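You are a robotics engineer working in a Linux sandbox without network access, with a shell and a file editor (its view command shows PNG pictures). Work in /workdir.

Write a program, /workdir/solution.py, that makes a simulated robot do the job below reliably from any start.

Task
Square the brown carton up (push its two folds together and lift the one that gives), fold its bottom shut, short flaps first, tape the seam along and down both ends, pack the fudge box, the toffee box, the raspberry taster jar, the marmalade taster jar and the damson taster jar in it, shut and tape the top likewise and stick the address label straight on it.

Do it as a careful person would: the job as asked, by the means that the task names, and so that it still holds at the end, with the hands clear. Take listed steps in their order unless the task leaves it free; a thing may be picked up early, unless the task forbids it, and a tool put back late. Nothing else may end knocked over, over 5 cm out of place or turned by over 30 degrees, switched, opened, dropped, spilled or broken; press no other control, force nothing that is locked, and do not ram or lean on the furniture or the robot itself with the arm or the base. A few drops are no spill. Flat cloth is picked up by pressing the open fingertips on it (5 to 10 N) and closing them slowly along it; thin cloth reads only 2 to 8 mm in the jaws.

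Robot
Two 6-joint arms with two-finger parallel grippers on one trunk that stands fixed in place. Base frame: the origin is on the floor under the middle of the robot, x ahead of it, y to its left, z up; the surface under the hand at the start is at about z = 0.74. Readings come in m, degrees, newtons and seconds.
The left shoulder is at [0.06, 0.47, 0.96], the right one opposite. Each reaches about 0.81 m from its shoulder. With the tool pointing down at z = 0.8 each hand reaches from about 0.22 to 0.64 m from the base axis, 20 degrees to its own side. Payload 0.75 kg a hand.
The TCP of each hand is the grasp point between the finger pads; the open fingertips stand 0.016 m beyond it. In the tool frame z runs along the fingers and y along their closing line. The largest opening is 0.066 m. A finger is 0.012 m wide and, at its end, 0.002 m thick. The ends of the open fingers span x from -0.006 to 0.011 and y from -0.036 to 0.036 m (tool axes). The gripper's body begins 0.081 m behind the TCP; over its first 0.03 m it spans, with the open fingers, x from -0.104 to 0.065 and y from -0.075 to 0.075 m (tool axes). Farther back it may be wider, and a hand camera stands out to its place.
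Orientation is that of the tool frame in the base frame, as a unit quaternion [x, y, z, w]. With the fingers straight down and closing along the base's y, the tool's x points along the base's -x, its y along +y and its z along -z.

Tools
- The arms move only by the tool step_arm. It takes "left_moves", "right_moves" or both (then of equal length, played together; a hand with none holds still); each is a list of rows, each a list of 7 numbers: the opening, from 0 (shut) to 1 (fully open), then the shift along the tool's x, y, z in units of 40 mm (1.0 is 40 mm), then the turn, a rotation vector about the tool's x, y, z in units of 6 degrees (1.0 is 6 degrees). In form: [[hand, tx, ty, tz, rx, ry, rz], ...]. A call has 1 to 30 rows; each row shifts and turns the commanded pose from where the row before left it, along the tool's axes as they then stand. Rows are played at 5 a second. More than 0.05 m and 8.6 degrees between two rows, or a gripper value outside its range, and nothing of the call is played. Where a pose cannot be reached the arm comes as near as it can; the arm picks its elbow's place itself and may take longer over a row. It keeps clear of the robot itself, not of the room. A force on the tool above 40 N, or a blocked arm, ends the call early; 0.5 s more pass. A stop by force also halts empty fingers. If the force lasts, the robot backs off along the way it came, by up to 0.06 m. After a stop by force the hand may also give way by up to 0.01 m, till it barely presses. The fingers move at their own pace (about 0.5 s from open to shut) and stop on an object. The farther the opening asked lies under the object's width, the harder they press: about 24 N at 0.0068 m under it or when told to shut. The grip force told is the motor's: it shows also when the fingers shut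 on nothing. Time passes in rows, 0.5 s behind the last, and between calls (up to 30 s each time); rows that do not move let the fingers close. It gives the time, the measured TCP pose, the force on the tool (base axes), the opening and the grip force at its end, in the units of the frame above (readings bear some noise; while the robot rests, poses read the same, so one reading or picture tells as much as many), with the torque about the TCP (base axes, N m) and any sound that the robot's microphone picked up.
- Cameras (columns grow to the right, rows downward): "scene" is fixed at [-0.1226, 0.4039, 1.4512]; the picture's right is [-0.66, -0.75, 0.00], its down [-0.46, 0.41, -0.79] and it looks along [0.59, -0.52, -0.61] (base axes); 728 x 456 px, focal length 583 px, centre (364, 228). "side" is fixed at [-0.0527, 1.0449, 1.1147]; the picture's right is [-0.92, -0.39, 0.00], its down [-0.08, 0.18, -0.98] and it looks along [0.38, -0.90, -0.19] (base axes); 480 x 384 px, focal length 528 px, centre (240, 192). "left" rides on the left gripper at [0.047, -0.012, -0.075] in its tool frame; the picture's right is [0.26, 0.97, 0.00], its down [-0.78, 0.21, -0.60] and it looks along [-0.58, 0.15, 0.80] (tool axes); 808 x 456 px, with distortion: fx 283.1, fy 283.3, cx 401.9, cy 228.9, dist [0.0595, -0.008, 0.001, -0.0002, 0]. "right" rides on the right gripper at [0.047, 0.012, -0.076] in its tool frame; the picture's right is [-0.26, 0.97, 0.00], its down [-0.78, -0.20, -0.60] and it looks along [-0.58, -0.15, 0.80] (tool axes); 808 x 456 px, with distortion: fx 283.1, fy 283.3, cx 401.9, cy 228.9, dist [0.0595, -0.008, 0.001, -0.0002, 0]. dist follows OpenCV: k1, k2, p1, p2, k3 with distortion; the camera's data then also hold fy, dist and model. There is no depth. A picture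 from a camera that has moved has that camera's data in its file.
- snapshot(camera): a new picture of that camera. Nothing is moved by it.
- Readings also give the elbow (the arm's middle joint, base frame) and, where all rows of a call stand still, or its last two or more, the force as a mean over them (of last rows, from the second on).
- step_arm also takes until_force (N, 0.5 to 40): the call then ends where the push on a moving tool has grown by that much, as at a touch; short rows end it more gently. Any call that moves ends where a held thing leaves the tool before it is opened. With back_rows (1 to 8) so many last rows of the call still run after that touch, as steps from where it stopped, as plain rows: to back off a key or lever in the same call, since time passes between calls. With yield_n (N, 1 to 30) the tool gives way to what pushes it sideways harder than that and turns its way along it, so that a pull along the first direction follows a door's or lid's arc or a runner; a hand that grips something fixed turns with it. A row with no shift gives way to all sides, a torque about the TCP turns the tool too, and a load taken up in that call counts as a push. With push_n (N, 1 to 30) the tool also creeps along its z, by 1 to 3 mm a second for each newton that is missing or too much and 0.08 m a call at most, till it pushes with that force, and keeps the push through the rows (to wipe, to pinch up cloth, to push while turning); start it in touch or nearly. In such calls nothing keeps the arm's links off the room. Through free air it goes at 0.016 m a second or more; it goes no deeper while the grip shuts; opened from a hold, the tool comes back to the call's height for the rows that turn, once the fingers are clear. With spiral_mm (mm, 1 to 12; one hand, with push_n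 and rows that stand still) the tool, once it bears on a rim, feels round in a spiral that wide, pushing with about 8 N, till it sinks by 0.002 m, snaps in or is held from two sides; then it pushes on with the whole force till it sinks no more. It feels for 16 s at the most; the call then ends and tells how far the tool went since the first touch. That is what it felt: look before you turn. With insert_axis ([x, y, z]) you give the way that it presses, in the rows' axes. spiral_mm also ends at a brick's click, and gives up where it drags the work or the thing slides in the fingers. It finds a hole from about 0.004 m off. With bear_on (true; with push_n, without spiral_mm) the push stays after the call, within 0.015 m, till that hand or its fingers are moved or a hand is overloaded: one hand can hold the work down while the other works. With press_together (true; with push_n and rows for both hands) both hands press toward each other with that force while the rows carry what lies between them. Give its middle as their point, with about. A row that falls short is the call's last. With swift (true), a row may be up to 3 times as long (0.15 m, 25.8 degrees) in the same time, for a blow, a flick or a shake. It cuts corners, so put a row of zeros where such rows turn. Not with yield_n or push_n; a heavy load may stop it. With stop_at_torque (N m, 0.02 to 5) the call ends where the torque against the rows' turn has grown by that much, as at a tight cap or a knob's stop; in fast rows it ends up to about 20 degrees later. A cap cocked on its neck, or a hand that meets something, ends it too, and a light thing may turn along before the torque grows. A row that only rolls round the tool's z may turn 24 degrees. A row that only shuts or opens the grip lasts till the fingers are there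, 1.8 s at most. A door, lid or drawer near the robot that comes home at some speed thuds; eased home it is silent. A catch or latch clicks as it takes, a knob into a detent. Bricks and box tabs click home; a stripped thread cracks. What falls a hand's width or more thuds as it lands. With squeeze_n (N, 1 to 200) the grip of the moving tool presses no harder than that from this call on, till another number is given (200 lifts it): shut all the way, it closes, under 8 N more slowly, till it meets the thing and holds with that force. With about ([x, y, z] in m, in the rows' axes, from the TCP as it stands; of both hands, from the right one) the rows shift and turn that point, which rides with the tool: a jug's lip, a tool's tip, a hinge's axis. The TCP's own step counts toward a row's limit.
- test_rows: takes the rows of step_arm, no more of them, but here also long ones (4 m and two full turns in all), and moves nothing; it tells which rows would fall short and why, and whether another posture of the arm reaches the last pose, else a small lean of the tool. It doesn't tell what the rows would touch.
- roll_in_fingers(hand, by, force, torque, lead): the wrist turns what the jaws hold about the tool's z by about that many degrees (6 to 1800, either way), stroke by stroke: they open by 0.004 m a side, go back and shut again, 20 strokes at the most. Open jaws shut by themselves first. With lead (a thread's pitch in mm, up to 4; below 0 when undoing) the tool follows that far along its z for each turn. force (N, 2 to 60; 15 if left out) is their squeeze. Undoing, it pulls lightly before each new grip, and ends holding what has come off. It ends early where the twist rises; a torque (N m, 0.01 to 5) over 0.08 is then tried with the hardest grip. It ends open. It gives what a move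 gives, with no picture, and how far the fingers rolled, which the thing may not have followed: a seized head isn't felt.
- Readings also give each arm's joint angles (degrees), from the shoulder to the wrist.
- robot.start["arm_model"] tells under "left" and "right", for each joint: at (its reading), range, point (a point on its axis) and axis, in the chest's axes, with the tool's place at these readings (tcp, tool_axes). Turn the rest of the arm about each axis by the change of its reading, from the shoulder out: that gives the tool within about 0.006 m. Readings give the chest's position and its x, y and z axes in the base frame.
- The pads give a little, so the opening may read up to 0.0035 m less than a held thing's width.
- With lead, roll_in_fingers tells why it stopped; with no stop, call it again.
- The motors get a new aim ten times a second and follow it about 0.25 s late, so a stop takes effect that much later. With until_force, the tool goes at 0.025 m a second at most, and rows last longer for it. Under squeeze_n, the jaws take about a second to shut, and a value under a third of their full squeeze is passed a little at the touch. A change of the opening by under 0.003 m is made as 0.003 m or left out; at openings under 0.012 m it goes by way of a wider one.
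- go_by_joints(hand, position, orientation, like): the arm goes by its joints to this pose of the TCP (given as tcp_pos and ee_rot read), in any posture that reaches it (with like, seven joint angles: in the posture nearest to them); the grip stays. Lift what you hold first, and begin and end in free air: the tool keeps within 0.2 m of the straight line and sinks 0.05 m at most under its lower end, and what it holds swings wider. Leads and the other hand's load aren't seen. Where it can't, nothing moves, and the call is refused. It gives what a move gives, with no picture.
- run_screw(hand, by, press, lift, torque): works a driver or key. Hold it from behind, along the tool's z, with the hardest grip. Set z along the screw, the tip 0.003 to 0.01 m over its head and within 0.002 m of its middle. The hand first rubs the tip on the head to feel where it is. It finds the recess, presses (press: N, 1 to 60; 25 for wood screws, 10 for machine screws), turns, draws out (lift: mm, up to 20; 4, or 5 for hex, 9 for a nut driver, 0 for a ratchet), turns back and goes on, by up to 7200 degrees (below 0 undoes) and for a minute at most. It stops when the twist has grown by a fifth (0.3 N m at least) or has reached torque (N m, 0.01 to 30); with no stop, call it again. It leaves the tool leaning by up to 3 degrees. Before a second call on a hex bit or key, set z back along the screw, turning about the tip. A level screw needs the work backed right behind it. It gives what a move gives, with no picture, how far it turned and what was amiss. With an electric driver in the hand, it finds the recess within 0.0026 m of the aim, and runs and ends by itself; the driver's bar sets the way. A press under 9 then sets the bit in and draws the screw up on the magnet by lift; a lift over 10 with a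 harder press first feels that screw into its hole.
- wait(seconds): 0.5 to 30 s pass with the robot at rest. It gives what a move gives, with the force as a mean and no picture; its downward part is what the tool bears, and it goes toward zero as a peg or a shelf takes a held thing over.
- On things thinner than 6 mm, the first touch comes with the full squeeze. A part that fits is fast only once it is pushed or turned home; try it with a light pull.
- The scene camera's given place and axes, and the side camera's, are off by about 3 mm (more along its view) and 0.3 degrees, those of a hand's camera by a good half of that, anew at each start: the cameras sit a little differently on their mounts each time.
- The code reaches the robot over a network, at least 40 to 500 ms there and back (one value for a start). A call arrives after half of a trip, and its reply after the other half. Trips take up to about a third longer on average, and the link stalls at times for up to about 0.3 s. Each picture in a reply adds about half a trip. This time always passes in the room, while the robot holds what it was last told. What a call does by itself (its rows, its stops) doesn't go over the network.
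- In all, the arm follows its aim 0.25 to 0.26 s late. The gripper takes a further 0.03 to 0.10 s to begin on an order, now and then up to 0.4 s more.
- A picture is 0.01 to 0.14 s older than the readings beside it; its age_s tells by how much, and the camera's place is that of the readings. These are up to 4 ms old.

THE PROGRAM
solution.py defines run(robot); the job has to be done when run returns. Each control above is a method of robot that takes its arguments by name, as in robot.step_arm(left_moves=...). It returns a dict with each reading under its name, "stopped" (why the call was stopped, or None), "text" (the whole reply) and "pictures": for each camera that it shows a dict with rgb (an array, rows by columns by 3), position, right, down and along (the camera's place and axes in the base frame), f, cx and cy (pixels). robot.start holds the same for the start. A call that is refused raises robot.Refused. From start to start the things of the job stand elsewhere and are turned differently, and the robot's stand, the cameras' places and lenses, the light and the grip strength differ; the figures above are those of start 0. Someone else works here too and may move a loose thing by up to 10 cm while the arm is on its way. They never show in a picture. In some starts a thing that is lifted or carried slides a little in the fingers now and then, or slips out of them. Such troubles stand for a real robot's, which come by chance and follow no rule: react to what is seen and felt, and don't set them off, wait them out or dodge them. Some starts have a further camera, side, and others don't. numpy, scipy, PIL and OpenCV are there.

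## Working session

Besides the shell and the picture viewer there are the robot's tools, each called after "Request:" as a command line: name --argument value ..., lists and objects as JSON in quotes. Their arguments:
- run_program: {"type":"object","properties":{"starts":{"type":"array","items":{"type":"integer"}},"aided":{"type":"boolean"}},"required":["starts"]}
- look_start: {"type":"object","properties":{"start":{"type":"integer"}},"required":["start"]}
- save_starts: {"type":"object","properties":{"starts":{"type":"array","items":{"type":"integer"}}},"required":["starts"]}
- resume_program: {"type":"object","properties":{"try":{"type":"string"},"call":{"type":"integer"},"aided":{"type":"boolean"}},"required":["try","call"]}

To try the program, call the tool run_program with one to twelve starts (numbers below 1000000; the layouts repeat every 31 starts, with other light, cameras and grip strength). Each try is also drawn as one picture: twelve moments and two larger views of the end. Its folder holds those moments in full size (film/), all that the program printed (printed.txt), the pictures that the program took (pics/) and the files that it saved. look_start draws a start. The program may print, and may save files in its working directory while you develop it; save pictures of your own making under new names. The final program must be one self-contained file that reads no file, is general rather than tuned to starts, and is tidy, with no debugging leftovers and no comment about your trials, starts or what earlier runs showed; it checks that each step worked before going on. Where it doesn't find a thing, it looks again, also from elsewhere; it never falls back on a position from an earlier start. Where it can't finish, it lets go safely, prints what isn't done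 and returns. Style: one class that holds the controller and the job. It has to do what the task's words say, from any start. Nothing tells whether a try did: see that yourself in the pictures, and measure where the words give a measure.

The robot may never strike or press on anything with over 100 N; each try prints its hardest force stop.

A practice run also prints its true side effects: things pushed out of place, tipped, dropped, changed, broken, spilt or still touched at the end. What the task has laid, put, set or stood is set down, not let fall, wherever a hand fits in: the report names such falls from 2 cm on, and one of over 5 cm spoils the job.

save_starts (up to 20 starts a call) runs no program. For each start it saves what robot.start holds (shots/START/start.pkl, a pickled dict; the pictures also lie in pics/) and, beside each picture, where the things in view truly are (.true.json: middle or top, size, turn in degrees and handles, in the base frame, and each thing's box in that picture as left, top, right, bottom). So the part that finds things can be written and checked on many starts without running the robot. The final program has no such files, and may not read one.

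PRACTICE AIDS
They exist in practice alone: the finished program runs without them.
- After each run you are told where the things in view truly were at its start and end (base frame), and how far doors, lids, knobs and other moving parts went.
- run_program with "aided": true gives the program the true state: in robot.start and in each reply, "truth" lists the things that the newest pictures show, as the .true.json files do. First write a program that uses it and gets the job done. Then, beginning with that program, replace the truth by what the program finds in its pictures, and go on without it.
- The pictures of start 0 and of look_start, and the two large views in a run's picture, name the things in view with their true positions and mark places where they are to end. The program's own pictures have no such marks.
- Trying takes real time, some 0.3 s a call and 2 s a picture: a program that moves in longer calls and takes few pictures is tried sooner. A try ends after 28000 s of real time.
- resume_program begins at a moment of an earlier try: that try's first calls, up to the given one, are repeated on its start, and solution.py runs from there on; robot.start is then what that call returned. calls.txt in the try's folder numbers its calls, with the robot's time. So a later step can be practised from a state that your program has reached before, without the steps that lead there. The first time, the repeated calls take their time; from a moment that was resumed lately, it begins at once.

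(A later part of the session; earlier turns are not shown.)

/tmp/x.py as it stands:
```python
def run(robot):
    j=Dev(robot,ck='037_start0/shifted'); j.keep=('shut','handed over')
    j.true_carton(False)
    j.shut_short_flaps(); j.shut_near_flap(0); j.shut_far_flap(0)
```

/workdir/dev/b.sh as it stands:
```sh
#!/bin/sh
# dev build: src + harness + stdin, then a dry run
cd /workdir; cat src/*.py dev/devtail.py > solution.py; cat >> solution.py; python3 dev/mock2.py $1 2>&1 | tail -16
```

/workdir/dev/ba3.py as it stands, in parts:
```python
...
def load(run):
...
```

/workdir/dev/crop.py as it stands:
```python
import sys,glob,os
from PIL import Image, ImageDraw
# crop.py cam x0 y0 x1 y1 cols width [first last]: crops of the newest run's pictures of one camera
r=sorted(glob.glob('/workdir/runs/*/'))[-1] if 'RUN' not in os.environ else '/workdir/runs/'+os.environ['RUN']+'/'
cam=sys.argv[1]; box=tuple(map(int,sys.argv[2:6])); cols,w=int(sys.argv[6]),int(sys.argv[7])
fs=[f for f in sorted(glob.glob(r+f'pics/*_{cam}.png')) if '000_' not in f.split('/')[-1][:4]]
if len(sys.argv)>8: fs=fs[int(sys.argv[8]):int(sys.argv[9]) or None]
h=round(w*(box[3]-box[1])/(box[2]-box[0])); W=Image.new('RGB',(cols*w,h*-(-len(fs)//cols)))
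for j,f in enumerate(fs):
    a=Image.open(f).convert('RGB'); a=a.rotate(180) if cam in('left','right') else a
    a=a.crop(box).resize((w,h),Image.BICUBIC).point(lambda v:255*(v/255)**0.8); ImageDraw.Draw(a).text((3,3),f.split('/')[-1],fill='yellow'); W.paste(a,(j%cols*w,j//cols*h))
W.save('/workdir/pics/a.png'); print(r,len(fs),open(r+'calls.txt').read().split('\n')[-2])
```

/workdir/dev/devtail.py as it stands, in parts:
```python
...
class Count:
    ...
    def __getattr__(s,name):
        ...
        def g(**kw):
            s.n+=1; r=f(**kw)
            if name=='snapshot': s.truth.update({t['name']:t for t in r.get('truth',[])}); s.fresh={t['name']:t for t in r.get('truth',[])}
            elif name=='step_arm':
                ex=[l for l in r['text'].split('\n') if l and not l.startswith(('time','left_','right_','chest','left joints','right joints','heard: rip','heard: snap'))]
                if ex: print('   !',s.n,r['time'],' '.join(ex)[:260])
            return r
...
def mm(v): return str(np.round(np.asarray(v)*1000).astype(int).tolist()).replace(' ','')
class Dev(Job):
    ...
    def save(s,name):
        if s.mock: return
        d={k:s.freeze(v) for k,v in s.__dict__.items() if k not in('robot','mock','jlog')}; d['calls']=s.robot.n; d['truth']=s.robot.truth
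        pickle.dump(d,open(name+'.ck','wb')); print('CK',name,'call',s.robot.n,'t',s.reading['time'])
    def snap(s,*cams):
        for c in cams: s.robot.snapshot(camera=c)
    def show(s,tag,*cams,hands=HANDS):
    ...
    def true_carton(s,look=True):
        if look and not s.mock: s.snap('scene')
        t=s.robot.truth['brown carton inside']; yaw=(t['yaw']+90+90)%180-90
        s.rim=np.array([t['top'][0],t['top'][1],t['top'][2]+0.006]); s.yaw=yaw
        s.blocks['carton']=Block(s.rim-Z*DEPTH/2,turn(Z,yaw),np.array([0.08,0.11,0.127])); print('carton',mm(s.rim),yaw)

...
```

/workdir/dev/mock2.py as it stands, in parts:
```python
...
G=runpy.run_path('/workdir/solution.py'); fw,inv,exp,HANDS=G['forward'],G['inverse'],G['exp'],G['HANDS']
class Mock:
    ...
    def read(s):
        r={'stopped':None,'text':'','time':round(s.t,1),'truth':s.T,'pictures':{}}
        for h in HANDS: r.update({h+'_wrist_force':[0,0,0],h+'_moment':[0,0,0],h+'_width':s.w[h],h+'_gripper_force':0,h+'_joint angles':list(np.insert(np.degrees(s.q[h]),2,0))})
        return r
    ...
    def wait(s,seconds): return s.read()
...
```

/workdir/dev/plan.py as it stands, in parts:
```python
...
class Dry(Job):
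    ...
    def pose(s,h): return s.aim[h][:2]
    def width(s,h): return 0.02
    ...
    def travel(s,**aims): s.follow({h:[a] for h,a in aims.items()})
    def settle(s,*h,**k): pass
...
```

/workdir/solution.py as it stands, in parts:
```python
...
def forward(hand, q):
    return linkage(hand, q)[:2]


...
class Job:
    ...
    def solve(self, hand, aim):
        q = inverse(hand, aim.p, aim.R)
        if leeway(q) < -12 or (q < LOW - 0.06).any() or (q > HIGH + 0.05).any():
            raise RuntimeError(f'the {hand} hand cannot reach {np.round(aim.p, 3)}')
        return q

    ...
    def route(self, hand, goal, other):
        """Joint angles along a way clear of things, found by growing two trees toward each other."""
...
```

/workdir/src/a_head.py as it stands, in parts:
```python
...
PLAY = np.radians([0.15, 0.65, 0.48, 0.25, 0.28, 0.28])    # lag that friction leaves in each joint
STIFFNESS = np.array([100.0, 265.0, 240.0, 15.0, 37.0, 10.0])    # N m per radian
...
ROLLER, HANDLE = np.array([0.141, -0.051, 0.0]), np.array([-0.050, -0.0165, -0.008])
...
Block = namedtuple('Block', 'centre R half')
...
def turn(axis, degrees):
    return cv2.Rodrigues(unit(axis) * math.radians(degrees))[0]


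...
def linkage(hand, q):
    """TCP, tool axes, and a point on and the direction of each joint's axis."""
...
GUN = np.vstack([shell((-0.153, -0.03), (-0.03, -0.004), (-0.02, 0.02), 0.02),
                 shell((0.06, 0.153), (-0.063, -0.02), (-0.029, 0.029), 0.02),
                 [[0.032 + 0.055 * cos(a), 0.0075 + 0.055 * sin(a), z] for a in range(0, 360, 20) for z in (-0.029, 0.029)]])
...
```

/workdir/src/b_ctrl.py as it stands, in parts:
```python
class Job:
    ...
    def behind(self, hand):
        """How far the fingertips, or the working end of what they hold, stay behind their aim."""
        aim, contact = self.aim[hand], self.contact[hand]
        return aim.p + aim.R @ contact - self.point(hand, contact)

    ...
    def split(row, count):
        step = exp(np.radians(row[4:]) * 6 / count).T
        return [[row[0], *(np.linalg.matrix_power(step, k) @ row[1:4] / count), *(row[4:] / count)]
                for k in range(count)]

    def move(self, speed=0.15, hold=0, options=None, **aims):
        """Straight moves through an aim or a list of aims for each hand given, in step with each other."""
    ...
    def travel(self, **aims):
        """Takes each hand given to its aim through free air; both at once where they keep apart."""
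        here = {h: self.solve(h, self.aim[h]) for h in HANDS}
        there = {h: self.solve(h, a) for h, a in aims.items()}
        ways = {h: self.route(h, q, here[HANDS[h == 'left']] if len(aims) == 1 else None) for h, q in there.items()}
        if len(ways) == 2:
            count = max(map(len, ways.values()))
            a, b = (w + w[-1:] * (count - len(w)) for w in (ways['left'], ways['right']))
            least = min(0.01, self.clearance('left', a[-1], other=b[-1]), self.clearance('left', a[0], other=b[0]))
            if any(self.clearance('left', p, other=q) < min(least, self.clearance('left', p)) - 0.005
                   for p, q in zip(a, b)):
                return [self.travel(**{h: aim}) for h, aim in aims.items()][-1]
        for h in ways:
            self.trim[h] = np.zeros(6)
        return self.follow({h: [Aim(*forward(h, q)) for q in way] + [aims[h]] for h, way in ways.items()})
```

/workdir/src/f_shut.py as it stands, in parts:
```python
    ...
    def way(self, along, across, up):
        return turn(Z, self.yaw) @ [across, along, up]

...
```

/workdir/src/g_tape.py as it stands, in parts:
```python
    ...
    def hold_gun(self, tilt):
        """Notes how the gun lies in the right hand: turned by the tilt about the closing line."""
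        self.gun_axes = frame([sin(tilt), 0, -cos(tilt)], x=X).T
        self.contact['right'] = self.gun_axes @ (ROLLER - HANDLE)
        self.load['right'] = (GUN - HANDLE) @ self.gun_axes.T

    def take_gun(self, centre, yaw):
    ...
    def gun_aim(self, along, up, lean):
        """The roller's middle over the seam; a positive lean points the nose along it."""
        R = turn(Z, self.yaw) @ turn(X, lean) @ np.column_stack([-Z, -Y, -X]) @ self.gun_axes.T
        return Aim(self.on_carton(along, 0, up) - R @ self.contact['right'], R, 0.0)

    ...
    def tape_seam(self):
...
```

```bash
cd /workdir; head -8 runs/039_start0/printed.txt | cut -c1-250; sed -n 82,92p runs/039_start0/calls.txt | cut -c1-150; python3 dev/crop.py scene 200 60 560 400 3 330 0 3
```

```text
carton [361,-99,917] 50.0
at short flaps l[270,-19,955] b[1,0,2] F[0,-2,-9] w2.6 r[454,-173,957] b[0,-1,1] F[14,7,-1] | fb=-0.4 lb=-12 w=89.0 w=89.0 c[319,-169,918] y-40 t90
   ! 91 168.5 stops so far: 1 stopped in row 13 (right hand): the arm was blocked; the commanded pose is now the measured one
short l[269,-75,943] b[0,0,0] F[2,-4,2] w3.0 r[462,-190,943] b[0,0,0] F[-5,-2,-2] | fb=-0.4 lb=-15 lt=-1.4 w=73.0 w=73.0 c[323,-200,885] y-26 t94
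   ! 93 171.3 stops so far: 2 stopped in row 10 (right hand): the arm was blocked; the commanded pose is now the measured one
short2 l[280,-81,945] b[0,0,0] F[4,-14,5] w2.6 r[474,-202,923] b[0,0,0] F[-6,-3,-2] | fb=-0.4 lb=-23 lt=-1.4 w=70.4 w=70.4 c[329,-203,876] y-27 t92
   ! 95 173.6 stops so far: 3 stopped in row 7 (right hand): the arm was blocked; the commanded pose is now the measured one
short3 l[282,-80,944] b[0,0,0] F[0,0,0] w2.6 r[475,-202,920] b[0,0,0] F[-1,0,2] | fb=-0.4 lb=-24 lt=-1.4 w=70.7 w=70.7 c[330,-203,875] y-28 t92
82 148.9 s step_arm
83 149.1 s snapshot
84 155.9 s step_arm
85 160.8 s step_arm
86 161.7 s step_arm
87 162.8 s step_arm
88 163.9 s step_arm
89 164.9 s step_arm
90 165.1 s snapshot
91 168.5 s step_arm
92 168.7 s snapshot
/workdir/runs/039_start0/ 3 101 183.3 s step_arm
```

View /workdir/pics/a.png

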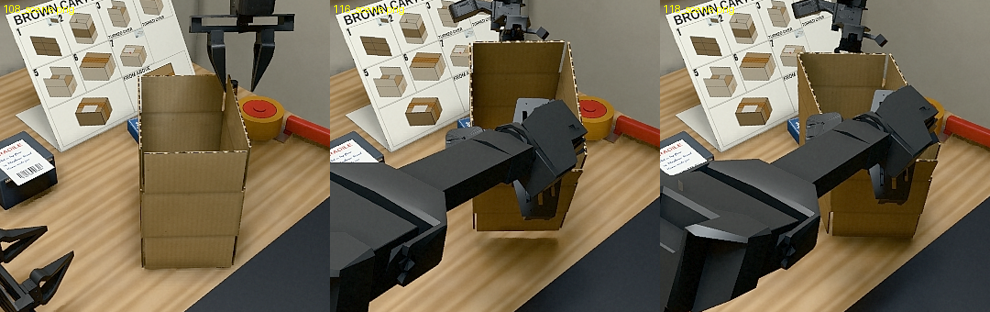

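```bash
cd /workdir; sed -i 's/return self.follow({h: \[Aim(\*forward(h, q)) for q in way\]/return self.follow({h: [Aim(*forward(h, q), aims[h].grip) for q in way]/' src/b_ctrl.py; grep -n "aims\[h\].grip" src/b_ctrl.py; python3 - <<'EOF'
s=open('/workdir/dev/devtail.py').read()
s=s.replace("""                if ex: print('   !',s.n,r['time'],' '.join(ex)[:260])""","""                ex=[l for l in ex if not l.startswith('stops so far')]
                if ex: print('   !',s.n,r['time'],' '.join(ex)[:200])
                if r['stopped'] and not getattr(s,'lenient',0): raise SystemExit('stopped')""")
open('/workdir/dev/devtail.py','w').write(s)
EOF
cat /tmp/x.py | dev/b.sh 0
```

```text
187:        return self.follow({h: [Aim(*forward(h, q), aims[h].grip) for q in way] + [aims[h]] for h, way in ways.items()})
mock ok 77 s
```

Request:
resume_program --try "037_start0" --call 83 --aided true

```text
start 0: the program ran to its end; ended at 230 s after 43 calls; force stops 0; side effects: jam carton back bottom is still touched; jam carton front bottom is still touched; picture: runs/040_start0/film.png
truly, at the start (base frame, m): brown carton middle [0.42, -0.065, 0.742], turned -90.0 degrees; fudge box middle [0.609, -0.219, 0.754], turned -16.0 degrees; brown carton inside top [0.375, -0.065, 0.818], turned -90.0 degrees; toffee box middle [0.613, -0.3, 0.757], turned 19.0 degrees; raspberry taster jar middle [0.332, 0.106, 0.761], turned 81.0 degrees; marmalade taster jar middle [0.483, 0.091, 0.761], turned -70.0 degrees; damson taster jar middle [0.345, 0.172, 0.761], turned -23.0 degrees; address label middle [0.63, 0.07, 0.815], turned -90.0 degrees; brown carton back bottom flap middle [0.331, -0.215, 0.751], turned to 0.0 degrees (shut 90.0, open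 0.0); brown carton back wall middle [0.42, -0.215, 0.751], turned to 178.0 degrees (shut 90.0, open 0.0); brown carton left bottom flap middle [0.335, -0.035, 0.748], turned to 0.0 degrees (shut 90.0, open 0.0); brown carton back top flap middle [0.509, -0.215, 0.751], turned to 0.0 degrees (shut 90.0, open 0.0); brown carton front bottom flap middle [0.331, -0.065, 0.742], turned to 0.0 degrees (shut 90.0, open 0.0); brown carton left wall middle [0.42, -0.035, 0.748], turned to 2.0 degrees (shut 90.0, open 0.0); brown carton front top flap middle [0.509, -0.065, 0.742], turned to 0.0 degrees (shut 90.0, open 0.0); brown carton left top flap middle [0.505, -0.035, 0.748], turned to 0.0 degrees (shut 90.0, open 0.0)
truly, at the end (base frame, m): brown carton middle [0.309, -0.156, 0.866], turned -40.0 degrees; fudge box middle [0.609, -0.219, 0.754], turned -16.0 degrees; brown carton inside top [0.358, -0.097, 0.911], turned -40.0 degrees; toffee box middle [0.613, -0.3, 0.757], turned 19.0 degrees; raspberry taster jar middle [0.366, 0.44, 0.761], turned 137.0 degrees; marmalade taster jar middle [0.438, 0.443, 0.761], turned -34.0 degrees; damson taster jar middle [0.298, 0.44, 0.761], turned 16.0 degrees; address label middle [0.63, 0.07, 0.815], turned -90.0 degrees; brown carton left bottom flap middle [0.307, -0.056, 0.913], turned to 90.0 degrees (shut 90.0, open 0.0); brown carton front bottom flap middle [0.333, -0.127, 0.916], turned to 90.3 degrees (shut 90.0, open 0.0); brown carton left wall middle [0.279, -0.03, 0.866], turned to 87.6 degrees (shut 90.0, open 0.0); brown carton back bottom flap middle [0.387, -0.071, 0.917], turned to 90.3 degrees (shut 90.0, open 0.0); brown carton right bottom flap middle [0.414, -0.142, 0.913], turned to 90.0 degrees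 (shut 90.0, open 0.0); brown carton back wall middle [0.412, -0.042, 0.866], turned to 92.4 degrees (shut 90.0, open 0.0); brown carton right wall middle [0.443, -0.167, 0.866], turned to 87.6 degrees (shut 90.0, open 0.0); brown carton left top flap middle [0.279, -0.03, 0.781], turned to 0.0 degrees (shut 90.0, open 0.0)
truly, parts that move: brown carton back bottom flap turns from 90 (shut) to 0 (open) degrees: 0 at the start, -0.2 to 90.3 on the way, 90.3 at the end; brown carton back wall turns from 90 (shut) to 0 (open) degrees: 178 at the start, 90.3 to 178 on the way, 92.4 at the end; brown carton left bottom flap turns from 90 (shut) to 0 (open) degrees: 0 at the start, 0 to 139.7 on the way, 90 at the end; brown carton back top flap turns from 90 (shut) to 0 (open) degrees: 0 at the start, 0 to 1.9 on the way, 1.9 at the end; brown carton front bottom flap turns from 90 (shut) to 0 (open) degrees: 0 at the start, -0.4 to 90.4 on the way, 90.3 at the end; brown carton left wall turns from 90 (shut) to 0 (open) degrees: 2 at the start, 2 to 89.7 on the way, 87.6 at the end; brown carton front top flap turns from 90 (shut) to 0 (open) degrees: 0 at the start, 0 to 6.3 on the way, 6.2 at the end; brown carton left top flap turns from 90 (shut) to 0 (open) degrees: 0 at the start, 0 to 0 on the way, 0 at the end
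carton [361,-99,917] 50.0
at short flaps l[270,-20,957] b[1,1,0] F[0,-4,-6] r[456,-174,962] b[-1,0,-5] F[-12,-6,-2] | fb=-0.4 w=89.7 w=89.7 c[311,-158,866] y-40 t90
short l[314,-61,918] b[4,2,0] F[-2,1,7] r[410,-140,919] b[-2,6,0] F[3,2,8] | fb=-0.4 lb=88 w=88.2 rb=88 w=88.2 c[308,-160,866] y-40 t90
short2 l[304,-51,883] b[7,-2,2] F[-3,11,3] r[420,-149,884] b[-5,9,1] F[9,10,4] | lb=140 w=88.6 rb=139 w=88.6 c[308,-159,866] y-40 t90
short3 l[311,-52,937] b[1,-1,3] F[5,-15,-2] r[415,-142,944] b[0,2,-4] F[-7,-5,-2] | fb=-0.4 lb=75 w=88.2 rb=74 w=88.2 c[307,-157,866] y-41 t90
handed over l[257,-8,969] b[1,-1,1] F[4,-11,-2] r[363,-85,893] b[1,0,6] F[-6,-6,3] | bt=0.8 fb=-0.4 lb=106 w=88.1 rb=103 w=88.1 c[308,-158,866] y-41 t90
CK handed_over call 102 t 179.9
pinched l[255,-114,969] b[2,2,-1] F[1,-9,-1] w2.6 r[363,-85,891] b[1,1,8] F[-3,-2,3] | bt=0.7 fb=0.4 lb=107 w=88.2 rb=104 w=88.2 c[308,-158,867] y-41 t90
creased l[276,-85,953] b[6,2,-1] F[-1,-1,9] w2.6 r[362,-85,891] b[1,0,8] F[-3,-2,3] | bt=1.9 fb=46 lb=107 w=87.5 rb=104 w=87.5 c[305,-155,866] y-42 t90
taken over l[282,-83,955] b[0,0,-2] F[-1,-2,4] w2.6 r[356,-135,963] b[-5,2,-1] F[-7,-7,3] | fb=46 lb=89 w=87.4 rb=84 w=87.4 c[313,-152,868] y-40 t91
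near shut l[236,-43,970] b[0,-1,-2] F[3,-9,-5] w13.3 r[362,-126,918] b[1,9,4] F[-1,0,25] | fb=90 ft=6.3 lb=90 w=87.4 rb=90 w=87.4 c[311,-154,866] y-40 t90
at far l[357,-14,973] b[-2,-2,2] F[1,-1,4] r[363,-126,919] b[1,8,3] F[-1,0,27] | fb=90 ft=6.2 lb=90 w=87.4 rb=90 w=87.4 c[311,-154,866] y-40 t90
shut l[315,-62,923] b[2,0,-1] F[0,0,24] r[369,-175,993] b[0,1,-1] F[1,2,-6] | bb=90 fb=90 lb=90 w=87.6 rb=90 w=87.6 c[309,-156,866] y-40 t90
CK shut call 126 t 229.3
```

```bash
cd /workdir
cat > /tmp/x.py <<'EOF'
def run(robot):
    j=Dev(robot,ck='040_start0/shut'); j.keep=('gun taken','top','last end'); j.showgun=1
    j.true_carton(False); j.blocks['carton']=Block(j.rim-Z*0.09,turn(Z,j.yaw),np.array([0.08,0.11,0.09]))
    j.blocks['gun']=Block(np.array([0.429,-0.451,0.769]),turn(Z,10),np.array([0.153,0.063,0.029]))
    j.take_gun(np.array([0.429,-0.451,0.769]),10); j.tape_seam()
    for lean in (-48,-43,-38,-33):
        a=j.gun_aim(0.113,-0.055,lean); j.move(0.04,right=a._replace(push=j.way(-7,0,0))); print(lean,mm(j.behind('right')),j.reading['text'].partition('heard:')[2].split('\n')[0])
    for place in ((0.125,-0.055,-40),(0.15,-0.05,-45),(0.18,-0.02,-45),(0.2,0.04,-45)):
        j.move(0.05,right=j.gun_aim(*place)); print(place,j.reading['text'].partition('heard:')[2].split('\n')[0])
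    j.show('off','scene','side')
EOF
cat /tmp/x.py | dev/b.sh 0
```

```text
    with contextlib.redirect_stdout(buf): G['run'](m)
                                          ~~~~~~~~^^^
  File "/workdir/solution.py", line 692, in run
    j.move(0.05,right=j.gun_aim(*place)); print(place,j.reading['text'].partition('heard:')[2].split('\n')[0])
    ~~~~~~^^^^^^^^^^^^^^^^^^^^^^^^^^^^^^
  File "/workdir/solution.py", line 260, in move
    return self.follow({h: p + p[-1:] * hold for h, p in paths.items()}, **(options or {}))
           ~~~~~~~~~~~^^^^^^^^^^^^^^^^^^^^^^^^^^^^^^^^^^^^^^^^^^^^^^^^^^^^^^^^^^^^^^^^^^^^^
  File "/workdir/solution.py", line 225, in follow
    rows = {h: self.rows(h, path + path[-1:] * (count - len(path))) for h, path in paths.items()}
               ~~~~~~~~~^^^^^^^^^^^^^^^^^^^^^^^^^^^^^^^^^^^^^^^^^^^
  File "/workdir/solution.py", line 211, in rows
    q = self.solve(hand, aim)
  File "/workdir/solution.py", line 204, in solve
    raise RuntimeError(f'the {hand} hand cannot reach {np.round(aim.p, 3)}')
RuntimeError: the right hand cannot reach [0.125 0.109 1.116]
```

```bash
cd /workdir; sed -i 's/(0.15,-0.05,-45),(0.18,-0.02,-45),(0.2,0.04,-45)/(0.145,-0.05,-35),(0.165,-0.03,-20),(0.175,0.03,-5)/' /tmp/x.py; cat /tmp/x.py | dev/b.sh 0 | tail -5
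```

```text
mock ok 101 s
```

Request:
resume_program --try "040_start0" --call 126 --aided true

```text
start 0: the program ran to its end; ended at 333 s after 73 calls; force stops 0; side effects: jam carton right bottom is still touched; parcel gun is still touched; jam carton back bottom is still touched; jam carton front bottom is still touched; picture: runs/041_start0/film.png
truly, at the start (base frame, m): brown carton middle [0.42, -0.065, 0.742], turned -90.0 degrees; fudge box middle [0.609, -0.219, 0.754], turned -16.0 degrees; brown carton inside top [0.375, -0.065, 0.818], turned -90.0 degrees; toffee box middle [0.613, -0.3, 0.757], turned 19.0 degrees; raspberry taster jar middle [0.332, 0.106, 0.761], turned 81.0 degrees; marmalade taster jar middle [0.483, 0.091, 0.761], turned -70.0 degrees; damson taster jar middle [0.345, 0.172, 0.761], turned -23.0 degrees; address label middle [0.63, 0.07, 0.815], turned -90.0 degrees; brown carton back bottom flap middle [0.331, -0.215, 0.751], turned to 0.0 degrees (shut 90.0, open 0.0); brown carton back wall middle [0.42, -0.215, 0.751], turned to 178.0 degrees (shut 90.0, open 0.0); brown carton left bottom flap middle [0.335, -0.035, 0.748], turned to 0.0 degrees (shut 90.0, open 0.0); brown carton back top flap middle [0.509, -0.215, 0.751], turned to 0.0 degrees (shut 90.0, open 0.0); brown carton front bottom flap middle [0.331, -0.065, 0.742], turned to 0.0 degrees (shut 90.0, open 0.0); brown carton left wall middle [0.42, -0.035, 0.748], turned to 2.0 degrees (shut 90.0, open 0.0); brown carton front top flap middle [0.509, -0.065, 0.742], turned to 0.0 degrees (shut 90.0, open 0.0); brown carton left top flap middle [0.505, -0.035, 0.748], turned to 0.0 degrees (shut 90.0, open 0.0)
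truly, at the end (base frame, m): brown carton middle [0.299, -0.025, 0.866], turned -54.0 degrees; fudge box middle [0.609, -0.219, 0.754], turned -16.0 degrees; brown carton inside top [0.361, 0.021, 0.911], turned -54.0 degrees; toffee box middle [0.613, -0.3, 0.757], turned 19.0 degrees; raspberry taster jar middle [0.366, 0.44, 0.761], turned 137.0 degrees; marmalade taster jar middle [0.438, 0.443, 0.761], turned -34.0 degrees; damson taster jar middle [0.298, 0.44, 0.761], turned 16.0 degrees; address label middle [0.63, 0.07, 0.815], turned -90.0 degrees; brown carton right bottom flap middle [0.403, -0.036, 0.912], turned to 91.2 degrees (shut 90.0, open 0.0); brown carton front bottom flap middle [0.322, -0.008, 0.942], turned to 48.4 degrees (shut 90.0, open 0.0); brown carton back bottom flap middle [0.394, 0.042, 0.923], turned to 80.5 degrees (shut 90.0, open 0.0); red tape gun middle [0.243, -0.017, 1.079], turned -109.0 degrees; brown carton right wall middle [0.425, -0.067, 0.866], turned to 88.9 degrees (shut 90.0, open 0.0); brown carton left bottom flap middle [0.321, 0.075, 0.914], turned to 88.9 degrees (shut 90.0, open 0.0); brown carton back wall middle [0.425, 0.064, 0.866], turned to 91.1 degrees (shut 90.0, open 0.0); brown carton left wall middle [0.299, 0.106, 0.866], turned to 88.9 degrees (shut 90.0, open 0.0)
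truly, parts that move: brown carton back bottom flap turns from 90 (shut) to 0 (open) degrees: 0 at the start, -0.2 to 90.3 on the way, 80.5 at the end; brown carton back wall turns from 90 (shut) to 0 (open) degrees: 178 at the start, 90.3 to 178 on the way, 91.1 at the end; brown carton left bottom flap turns from 90 (shut) to 0 (open) degrees: 0 at the start, 0 to 139.7 on the way, 88.9 at the end; brown carton back top flap turns from 90 (shut) to 0 (open) degrees: 0 at the start, 0 to 1.9 on the way, 1.9 at the end; brown carton front bottom flap turns from 90 (shut) to 0 (open) degrees: 0 at the start, -0.4 to 90.4 on the way, 48.4 at the end; brown carton left wall turns from 90 (shut) to 0 (open) degrees: 2 at the start, 2 to 89.7 on the way, 88.9 at the end; brown carton front top flap turns from 90 (shut) to 0 (open) degrees: 0 at the start, 0 to 6.3 on the way, 6.2 at the end; brown carton left top flap turns from 90 (shut) to 0 (open) degrees: 0 at the start, 0 to 0 on the way, 0 at the end
13,-3] d[1,0,0] s8 ; -113,-32 e[-1,-14,-2] d[1,0,0] s8 ; -113,-25 e[0,-14,1] d[1,0,0] s8 ; -113,-17 e[1,-14,1] d[1,0,0] s8 ; -113,-10 e[1,-14,0] d[1,0,0] s8 ; -113,-2 e[0,-14,0] d[1,0,0] s8 ; first end l[316,-60,923] b[1,-2,-2] F[0,0,25] r[428,-155,915] b[11,-9,0] F[8,-1,-12] w24.1 | bb=90 fb=90 lb=90 w=87.7 rb=90 c[310,-155,866] y-40 t90 g[549,-264,941] y170 t86
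-94,11 e[1,10,2] d[0,1,0] s0 ; -94,11 e[12,23,11] d[1,2,0] s0 ; -94,11 e[19,21,18] d[4,3,0] s8 ; -86,11 e[11,13,17] d[5,3,0] s8 ; -78,11 e[6,14,18] d[6,4,0] s8 ; -71,11 e[3,13,19] d[6,5,0] s8 ; -63,11 e[1,8,20] d[6,5,0] s8 ; -55,11 e[-1,11,20] d[6,6,0] s8 ; begun l[315,-61,923] b[2,-1,-2] F[-1,1,26] r[409,-138,900] b[-9,6,20] F[20,2,-2] w27.4 | bb=90 fb=90 lb=90 w=87.7 rb=90 c[309,-155,866] y-40 t90 g[467,-191,1045] y-88 t74
aside l[372,-31,916] b[1,-2,7] F[-1,-1,14] r[372,-101,908] b[29,-31,12] F[9,7,-3] w22.6 | bb=80 fb=48 lb=89 w=89.0 rb=91 w=89.0 c[299,-25,866] y-54 t90 g[430,-162,1038] y-150 t77
-50,11 e[8,-2,15] d[1,0,0] s0 ; -50,11 e[10,8,17] d[3,0,0] s0 ; -50,11 e[11,12,19] d[4,1,0] s8 ; -38,11 e[9,4,26] d[6,1,0] s8 ; -27,11 e[3,2,24] d[6,1,0] s8 ; -15,11 e[1,2,23] d[7,1,0] s8 ; -4,11 e[0,-1,21] d[6,1,0] s8 ; 8,11 e[0,0,22] d[6,1,0] s8 ; 19,11 e[0,-1,21] d[6,1,0] s8 ; 31,11 e[-1,-1,20] d[6,1,0] s8 ; 42,11 e[2,0,19] d[7,1,0] s8 ; 54,11 e[-1,0,18] d[6,1,0] s8 ; 65,11 e[-1,0,18] d[6,1,0] s8 ; 77,11 e[-1,-1,18] d[6,1,0] s8 ; 88,11 e[0,-1,18] d[6,1,0] s8 ; 100,11 e[0,0,19] d[6,1,0] s8 ; top l[372,-31,916] b[0,-3,7] F[0,-2,16] r[281,-33,901] b[0,0,19] F[-4,-11,-9] w22.6 | bb=80 fb=48 lb=89 w=88.9 rb=91 w=88.9 c[299,-25,866] y-54 t90 g[312,-70,1049] y-95 t75
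CK top call 178 t 304.3
113,-6 e[2,5,15] d[-1,0,2] s0 ; 113,-6 e[-2,27,-4] d[-1,0,2] s0 ; 113,-6 e[-3,40,-13] d[0,0,0] s8 ; 113,-14 e[0,40,-10] d[0,0,-1] s8 ; 113,-22 e[0,36,-6] d[1,0,-2] s8 ; 113,-30 e[0,34,-4] d[1,0,-3] s8 ; 113,-39 e[0,33,-1] d[1,0,-3] s8 ; 113,-47 e[1,32,0] d[1,0,-3] s8 ; 113,-55 e[1,32,1] d[1,0,-3] s8 ; last end l[372,-31,916] b[0,-3,7] F[0,-2,16] r[301,-51,861] b[-23,21,1] F[0,1,0] w21.8 | bb=80 fb=48 lb=89 w=88.9 rb=91 w=88.9 c[299,-25,866] y-54 t90 g[231,2,979] y-48 t86
CK last_end call 189 t 320.2
-48 [-33,28,-7] 
-43 [-36,28,-9] 
-38 [-40,30,-10] 
-33 [-45,32,-10] 
(0.125, -0.055, -40) 
(0.145, -0.05, -35) 
(0.165, -0.03, -20) 
(0.175, 0.03, -5) 
off l[373,-31,916] b[-1,-3,7] F[-1,-2,15] r[223,15,934] b[1,1,13] F[1,6,-7] w21.8 | bb=80 fb=48 lb=89 w=88.9 rb=91 w=88.9 c[299,-25,866] y-54 t90 g[243,-17,1078] y-109 t81
```

```bash
cd /workdir; head -c 900 runs/041_start0/printed.txt; echo; python3 dev/crop.py scene 250 20 650 340 3 340 0 3; head -c 1500 runs/036_start0/printed.txt
```

```text
carton [358,-97,917] 50.0
gun taken l[316,-61,923] b[1,-1,-1] F[0,3,25] r[574,-478,834] b[1,1,4] F[2,0,-6] w21.8 | bb=90 fb=90 lb=90 w=87.6 rb=90 c[310,-155,866] y-40 t90 g[430,-449,863] y11 t5
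CK gun_taken call 134 t 243.9
-113,-55 e[4,7,17] d[0,0,2] s0 ; -113,-55 e[4,2,5] d[0,0,2] s0 ; -113,-55 e[2,-7,-4] d[0,0,1] s3 ; -113,-47 e[1,-13,-5] d[1,0,1] s8 ; -113,-40 e[0,-13,-3] d[1,0,0] s8 ; -113,-32 e[-1,-14,-2] d[1,0,0] s8 ; -113,-25 e[0,-14,1] d[1,0,0] s8 ; -113,-17 e[1,-14,1] d[1,0,0] s8 ; -113,-10 e[1,-14,0] d[1,0,0] s8 ; -113,-2 e[0,-14,0] d[1,0,0] s8 ; first end l[316,-60,923] b[1,-2,-2] F[0,0,25] r[428,-155,915] b[11,-9,0] F[8,-1,-12] w24.1 | bb=90 fb=90 lb=90 w=87.7 rb=90 c[310,-155,866] y-40 t90 g[549,-264,941] y170 t86
-94,11 e[1,10,2] d[0,1,0] s0 ; -94,11 e[12,23,11] d[1,2,0] s0 ; -94,11 e[19,21,18] d[4,3,0] s8 ; -86,11 e[11,13,17] d[5,3,0] s8 ; -78,11 e[6,14,18] d[6,4,0] s8 ; 
/workdir/runs/041_start0/ 3 199 332.4 s snapshot
-126,-55 e[-1,1,-2] d[0,0,0] ; -112,-55 e[1,7,6] d[0,-1,1] ; -112,-55 e[0,4,0] d[0,0,1] ; -112,-55 e[0,-1,-8] d[1,1,-1] ; -112,-47 e[1,-2,-7] d[1,1,-2] ; -112,-39 e[1,-2,-3] d[2,0,-3] ; -112,-31 e[1,-2,0] d[2,0,-3] RIP; -112,-23 e[0,-2,0] d[2,0,-3] RIP; -112,-15 e[0,-3,1] d[2,0,-2] ; -112,-7 e[1,-2,1] d[2,0,-2] ; -112,-2 e[0,-2,0] d[2,0,-2] RIP; 
wall | bb=90 fb=90 lb=90 w=90.1 rb=90 c[293,-91,866] y-49 t90
-116,-2 e[0,-3,0] d[0,-1,0] ; -116,16 e[-1,4,2] d[-1,0,1] ; -100,20 e[2,0,1] d[0,0,1] ; -94,18 e[0,0,0] d[0,0,0] ; 
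corner | bb=90 fb=90 lb=90 w=90.1 rb=90 c[293,-91,866] y-49 t90
-94,11 e[2,4,0] d[1,0,-1] RIP; -94,11 e[9,18,9] d[4,2,-3] ; -86,11 e[7,7,8] d[6,3,-2] ; -78,11 e[0,-4,6] d[6,3,0] ; -70,11 e[-3,-3,6] d[5,2,1] RIP; -62,11 e[-2,1,5] d[4,2,0] ; -54,11 e[-1,2,6] d[4,3,0] RIP; 
top l[308,4,923] b[3,-1,-1] F[1,0,25] r[386,-84,922] b[-2,1,6] F[11,6,6] w22.6 | bb=90 fb=90 lb=90 w=90.1 rb=90 c[293,-91,866] y-49 t90
   gun  {'centre': [0.441, -0.147, 1.048], 'yaw': 129.0, 'tilt': 90, 'foot_top_z': [0.882, 1.213], 'handles': [[0.45, -0.159, 1.142]]} exp [442,-148,1046]
CK top call 176 t 272.3
side l[371,28,920] b[-5,-2,3] F[4,-5,19] | bb=90 bt=2.2 fb=90 lb=90 w=90.1 rb=90 c[295,-90,866] y-49 t90
CK side call 179 t 280.5
-45,11 e[1,-7,6] d[4,2,0] ; -33,11 e[1,-5,5] d[4,2,0] RIP; -21,11 e[0,-3,5] d[4,1,0] ; -9,11 e[1,-1,5] d[4,1,0] RIP; 3,11 e[1,-3,5] d[4,1,0] RIP; 15,11 e[-1,-3,4] d[4,1,0] ; 27,11 e[-1,-4,3] d[3,1,0] RIP; 39,11 e[1,-2,4] d[3,0,0] RIP; 51,11 e[-1,-3,3] d[3,
```

View /workdir/pics/a.png

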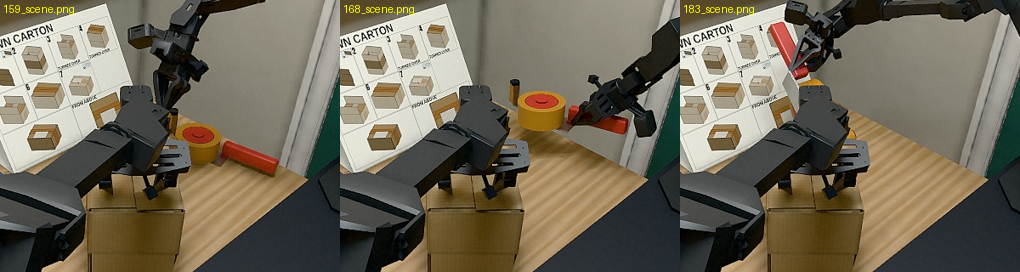

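```bash
cd /workdir; cat > /tmp/t.py <<'EOF'
def run(robot):
    j=Dev(robot,ck='041_start0/gun_taken')
    a=j.gun_aim(-0.153,-0.05,56); way=j.route('right',j.solve('right',a),j.solve('left',j.aim['left']))
    for q in way[::3]+way[-1:]:
        p,R=forward('right',q); G=R@j.gun_axes; print('DBG',np.degrees(q).round(),G[2].round(2),mm(p+R@j.contact['right']))
EOF
cat /tmp/t.py | dev/b.sh 0; sed -n '/^def run/,$p' runs/032_start0/solution.py | head -12 | cut -c1-250; grep -n "gun" runs/032_start0/printed.txt | cut -c1-200 | head; python3 dev/crop.py scene 330 20 650 260 2 500 1 3
```

```text
mock ok 0 s
DBG [ -7.  -3. 145.  90.  14.  70.] [-0.11 -0.03  0.99] [602,-445,863]
DBG [ -7.   2. 132.  88.  25.  54.] [ 0.04 -0.2   0.98] [654,-351,942]
DBG [ -7.   8. 119.  86.  36.  38.] [ 0.13 -0.44  0.89] [664,-270,1013]
DBG [ -7.  14. 105.  85.  46.  22.] [ 0.13 -0.69  0.71] [641,-209,1065]
DBG [-6. 20. 92. 83. 57.  6.] [ 0.03 -0.89  0.46] [599,-173,1091]
DBG [ -6.  26.  78.  81.  68. -10.] [-0.16 -0.97  0.17] [554,-162,1089]
DBG [ -6.  32.  65.  79.  79. -25.] [-0.38 -0.92 -0.11] [517,-173,1066]
DBG [ -6.  38.  52.  78.  90. -41.] [-0.61 -0.72 -0.33] [497,-199,1030]
DBG [ -5.  43.  45.  75.  95. -50.] [-0.7  -0.62 -0.35] [493,-216,977]
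DBG [ -2.  49.  52.  68.  89. -42.] [-0.6  -0.8  -0.09] [483,-200,895]
DBG [ -2.  51.  54.  66.  86. -40.] [-0.56 -0.83  0.  ] [475,-195,867]
def run(robot):
    j=Dev(robot,ck='029_start0/shut'); j.drag=np.zeros(3); W=-0.1205; H=0.0155
    j.true_carton(False); j.blocks['carton']=Block(j.rim-Z*0.088,turn(Z,j.yaw),np.array([0.08,0.11,0.09]))
    take_gun(j); j.show('lifted','scene','right',hands=['right']); gun_truth(j)
    gun_hold(j,41,j.at)
    j.travel(right=gun_aim(j,W-0.03,-0.05,45)); j.settle('right'); j.show('pre','scene','left','right',hands=['right']); gun_truth(j); j.save('pre')
    p,R=j.pose('right'); print(np.round(R@j.gunR,3))
2:at gun r[392,-476,748] b[0,1,0] F[2,1,6] w52.5 | bb=90 fb=90 lb=90 w=90.0 rb=90 c[293,-92,866] y-49 t90
4:   gun  {'centre': [0.43, -0.45, 0.858], 'yaw': 11.0, 'tilt': 11, 'foot_top_z': [0.799, 0.918], 'handles': [[0.343, -0.484, 0.877]]} exp [428,-453,866]
6:   gun  {'centre': [0.542, -0.255, 0.926], 'yaw': 122.0, 'tilt': 94, 'foot_top_z': [0.773, 1.08], 'handles': [[0.57, -0.303, 1.003]]} exp [536,-257,927]
/workdir/runs/041_start0/ 2 199 332.4 s snapshot
```

View /workdir/pics/a.png

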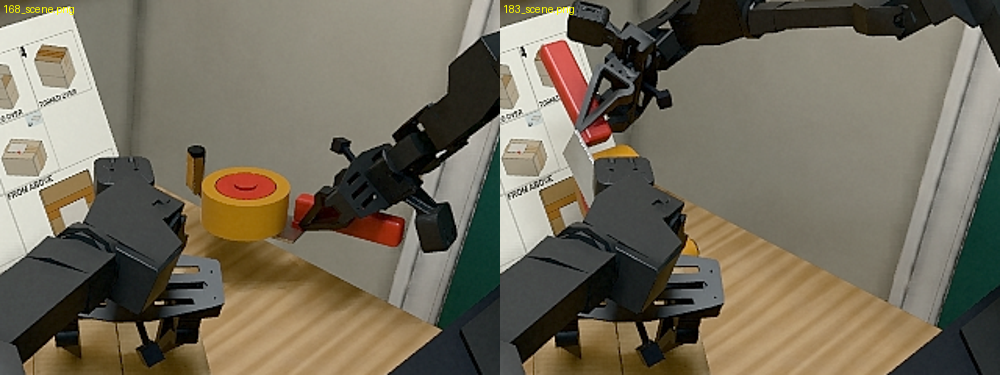

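```bash
cd /workdir; cat >> dev/devtail.py <<'EOF'
    def gun_state(s,tag='',look='right'):
        if s.mock: return
        if look: s.snap(look)
        t=s.robot.fresh.get('red tape gun')
        if not t: return print(tag,'gun not seen')
        p,R=s.pose('right'); G=R@s.gun_axes; c=np.array(t['centre']); v=G.T@(np.array(t['handles'][0])-c)
        print(f"{tag} GUN pivot {math.degrees(math.atan2(v[2],-v[0])):.0f} twist {math.degrees(math.atan2(-v[1],-v[0]))-10:.0f} centre {mm(G.T@(c-p)+HANDLE)} w{s.width('right')*1000:.1f} t{s.reading['time']}")
EOF
cat > /tmp/x.py <<'EOF'
def run(robot):
    j=Dev(robot,ck='041_start0/gun_taken'); j.gun_state('start')
    for k in range(3): j.reading=j.robot.wait(seconds=1.5); j.gun_state('wait')
    j.travel(right=j.gun_aim(-0.153,-0.05,56)); j.gun_state('pre'); j.show('pre'); j.reading=j.robot.wait(seconds=2); j.gun_state('wait')
    j.move(0.05,right=j.gun_aim(-0.128,-0.055,56)); j.show('near'); j.settle('right'); j.gun_state('settled'); j.save('pre')
    for f in (1,4,7,7):
        j.move(0.04,right=j.gun_aim(-0.116,-0.055,56)._replace(push=j.way(f,0,0))); j.gun_state(f'{f} e{mm(turn(Z,j.yaw).T@j.behind("right"))}')
    for u in (-0.047,-0.039,-0.031):
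        j.move(0.04,right=j.gun_aim(-0.116,u,56)._replace(push=j.way(7,0,0))); j.gun_state(f'{u} e{mm(turn(Z,j.yaw).T@j.behind("right"))}'+j.reading['text'].partition('heard:')[2].split('\n')[0])
EOF
cat /tmp/x.py | dev/b.sh 0 | tail -5
```

```text
mock ok 21 s
```

Request:
resume_program --try "041_start0" --call 134 --aided true

```text
start 0: the program ran to its end; ended at 278 s after 31 calls; force stops 0; side effects: jam carton back bottom is still touched; jam carton front bottom is still touched; parcel gun is still touched; picture: runs/042_start0/film.png
truly, at the start (base frame, m): brown carton middle [0.42, -0.065, 0.742], turned -90.0 degrees; fudge box middle [0.609, -0.219, 0.754], turned -16.0 degrees; brown carton inside top [0.375, -0.065, 0.818], turned -90.0 degrees; toffee box middle [0.613, -0.3, 0.757], turned 19.0 degrees; raspberry taster jar middle [0.332, 0.106, 0.761], turned 81.0 degrees; marmalade taster jar middle [0.483, 0.091, 0.761], turned -70.0 degrees; damson taster jar middle [0.345, 0.172, 0.761], turned -23.0 degrees; address label middle [0.63, 0.07, 0.815], turned -90.0 degrees; brown carton back bottom flap middle [0.331, -0.215, 0.751], turned to 0.0 degrees (shut 90.0, open 0.0); brown carton back wall middle [0.42, -0.215, 0.751], turned to 178.0 degrees (shut 90.0, open 0.0); brown carton left bottom flap middle [0.335, -0.035, 0.748], turned to 0.0 degrees (shut 90.0, open 0.0); brown carton back top flap middle [0.509, -0.215, 0.751], turned to 0.0 degrees (shut 90.0, open 0.0); brown carton front bottom flap middle [0.331, -0.065, 0.742], turned to 0.0 degrees (shut 90.0, open 0.0); brown carton left wall middle [0.42, -0.035, 0.748], turned to 2.0 degrees (shut 90.0, open 0.0); brown carton front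 top flap middle [0.509, -0.065, 0.742], turned to 0.0 degrees (shut 90.0, open 0.0); brown carton left top flap middle [0.505, -0.035, 0.748], turned to 0.0 degrees (shut 90.0, open 0.0)
truly, at the end (base frame, m): brown carton middle [0.31, -0.155, 0.866], turned -40.0 degrees; fudge box middle [0.609, -0.219, 0.754], turned -16.0 degrees; brown carton inside top [0.359, -0.096, 0.911], turned -40.0 degrees; toffee box middle [0.613, -0.3, 0.757], turned 19.0 degrees; raspberry taster jar middle [0.366, 0.44, 0.761], turned 137.0 degrees; marmalade taster jar middle [0.438, 0.443, 0.761], turned -34.0 degrees; damson taster jar middle [0.298, 0.44, 0.761], turned 16.0 degrees; address label middle [0.63, 0.07, 0.815], turned -90.0 degrees; brown carton left bottom flap middle [0.308, -0.055, 0.913], turned to 90.0 degrees (shut 90.0, open 0.0); red tape gun middle [0.557, -0.27, 0.924], turned 157.0 degrees; brown carton front bottom flap middle [0.334, -0.126, 0.917], turned to 90.3 degrees (shut 90.0, open 0.0); brown carton left wall middle [0.279, -0.029, 0.866], turned to 87.7 degrees (shut 90.0, open 0.0); brown carton back bottom flap middle [0.388, -0.07, 0.917], turned to 90.3 degrees (shut 90.0, open 0.0); brown carton back wall middle [0.413, -0.041, 0.866], turned to 92.3 degrees (shut 90.0, open 0.0); brown carton right bottom flap middle [0.415, -0.141, 0.913], turned to 90.0 degrees (shut 90.0, open 0.0); brown carton left top flap middle [0.28, -0.029, 0.781], turned to 0.0 degrees (shut 90.0, open 0.0)
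truly, parts that move: brown carton back bottom flap turns from 90 (shut) to 0 (open) degrees: 0 at the start, 0 to 90.3 on the way, 90.3 at the end; brown carton back wall turns from 90 (shut) to 0 (open) degrees: 178 at the start, 92.3 to 178 on the way, 92.3 at the end; brown carton left bottom flap turns from 90 (shut) to 0 (open) degrees: 0 at the start, 0 to 90 on the way, 90 at the end; brown carton back top flap turns from 90 (shut) to 0 (open) degrees: 0 at the start, 0 to 0 on the way, 0 at the end; brown carton front bottom flap turns from 90 (shut) to 0 (open) degrees: 0 at the start, 0 to 90.3 on the way, 90.3 at the end; brown carton left wall turns from 90 (shut) to 0 (open) degrees: 2 at the start, 2 to 87.7 on the way, 87.7 at the end; brown carton front top flap turns from 90 (shut) to 0 (open) degrees: 0 at the start, 0 to 0 on the way, 0 at the end; brown carton left top flap turns from 90 (shut) to 0 (open) degrees: 0 at the start, 0 to 0 on the way, 0 at the end
start GUN pivot -5 twist 2 centre [1,3,5] w21.8 t243.9
wait GUN pivot -5 twist 1 centre [1,2,6] w21.8 t246.7
wait GUN pivot -6 twist 1 centre [1,1,7] w21.8 t249.2
wait GUN pivot -5 twist 1 centre [1,2,6] w21.8 t251.7
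pre GUN pivot -5 twist -0 centre [-3,3,3] w21.8 t260.8
pre l[316,-61,923] b[1,-2,-2] F[0,0,24] r[472,-196,856] b[3,1,11] F[-1,0,0] w21.8
wait GUN pivot -6 twist 1 centre [-3,2,4] w21.8 t263.8
near l[316,-61,923] b[1,-2,-2] F[0,1,25] r[452,-180,846] b[4,1,16] F[23,0,-10] w21.8
settled GUN pivot -6 twist 0 centre [-3,2,4] w21.8 t268.6
CK pre call 151 t 268.6
1 e[0,5,3] GUN pivot -6 twist 0 centre [-3,3,4] w21.8 t270.0
4 e[0,3,0] GUN pivot -6 twist 1 centre [-3,4,4] w21.8 t271.4
7 e[1,2,-3] GUN pivot -6 twist 2 centre [-3,3,4] w22.2 t272.5
7 e[0,1,-4] GUN pivot -6 twist 3 centre [-3,4,4] w22.2 t273.7
-0.047 e[2,-5,-7] GUN pivot -10 twist 5 centre [-6,6,5] w22.9 t275.1
-0.039 e[2,-7,-7] GUN pivot -11 twist 6 centre [-6,6,6] w22.9 t276.5
-0.031 e[2,-9,-8] GUN pivot -12 twist 6 centre [-7,8,7] w22.9 t277.8
```

```bash
cd /workdir
cat > /tmp/p.py <<'EOF'
exec(open('/workdir/dev/plan.py').read()); import pickle
j=Dry([0,0,0],0); j.hold_gun(41); com=j.gun_axes@(np.array([0.015,0,0])-HANDLE)
for r,ks in (('042',(0,1)),('041',(0,-1))):
  L=pickle.load(open(f'/workdir/runs/{r}_start0/jlog.pkl','rb'))
  for k in ks:
    cmd,q,off,lag,push,F=L[k]['right']; p,R,pts,ax=linkage('right',q+off)
    print(np.degrees(cmd-lag*PLAY-q).round(2),np.degrees(np.cross(ax,p+R@com-pts)@Z/STIFFNESS).round(2))
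EOF
python3 /tmp/p.py
```

```text
[-0.21 -1.15  0.11  0.5  -0.06  0.58] [ 0.   -0.11 -0.06  0.72  0.11  0.22]
[-0.16 -1.88  0.03  0.46  0.12  0.5 ] [ 0.   -0.11 -0.05  0.7   0.14  0.23]
[-0.12 -0.56 -0.07 -0.32 -0.42 -0.34] [ 0.   -0.08 -0.08  0.16  0.1   0.05]
[-0.34 -1.42 -0.11  0.49 -0.22 -0.62] [ 0.   -0.11 -0.09 -0.34 -0.13 -0.09]
```

```bash
cd /workdir; cat > /tmp/x.py <<'EOF'
def heard(j): return j.reading['text'].partition('heard:')[2].split('\n')[0].strip().upper()
def run(robot):
    j=Dev(robot,ck='042_start0/pre'); j.hold_gun(41); Q=turn(Z,j.yaw); W=-0.117
    for u in np.linspace(-0.055,-0.003,6):
        a=j.gun_aim(W,u,56); j.move(0.05,right=[j.aim['right']._replace(push=j.way(0.5,0,0)),a._replace(push=j.way(0.5,0,0))],hold=1); e0=mm(Q.T@j.behind('right')); h0=heard(j)
        j.move(0.04,right=a._replace(push=j.way(8,0,-2)),hold=1); j.gun_state(f'{u:.3f} {e0} {h0} e{mm(Q.T@j.behind("right"))} {heard(j)}')
    j.save('wall')
    j.move(0.05,right=[j.aim['right']._replace(push=(0,0,0))]+[j.gun_aim(*p) for p in ((W-0.004,-0.002,54),(W-0.004,0.016,35),(-0.1,0.02,15),(-0.094,0.02,4))]); print(heard(j)); j.settle('right'); j.gun_state('over')
    for al in np.linspace(-0.094,-0.055,4):
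        a=j.gun_aim(al,0.011,4); j.move(0.05,right=[j.aim['right']._replace(push=-Z*0.5),a._replace(push=-Z*0.5)],hold=1); e0=mm(Q.T@j.behind('right')); h0=heard(j)
        j.move(0.04,right=a._replace(push=-Z*11),hold=1); j.gun_state(f'{al:.3f} {e0} {h0} e{mm(Q.T@j.behind("right"))} {heard(j)}')
    j.show('top','scene'); j.save('top')
EOF
cat /tmp/x.py | dev/b.sh 0 | tail -5
```

```text
mock ok 43 s
```

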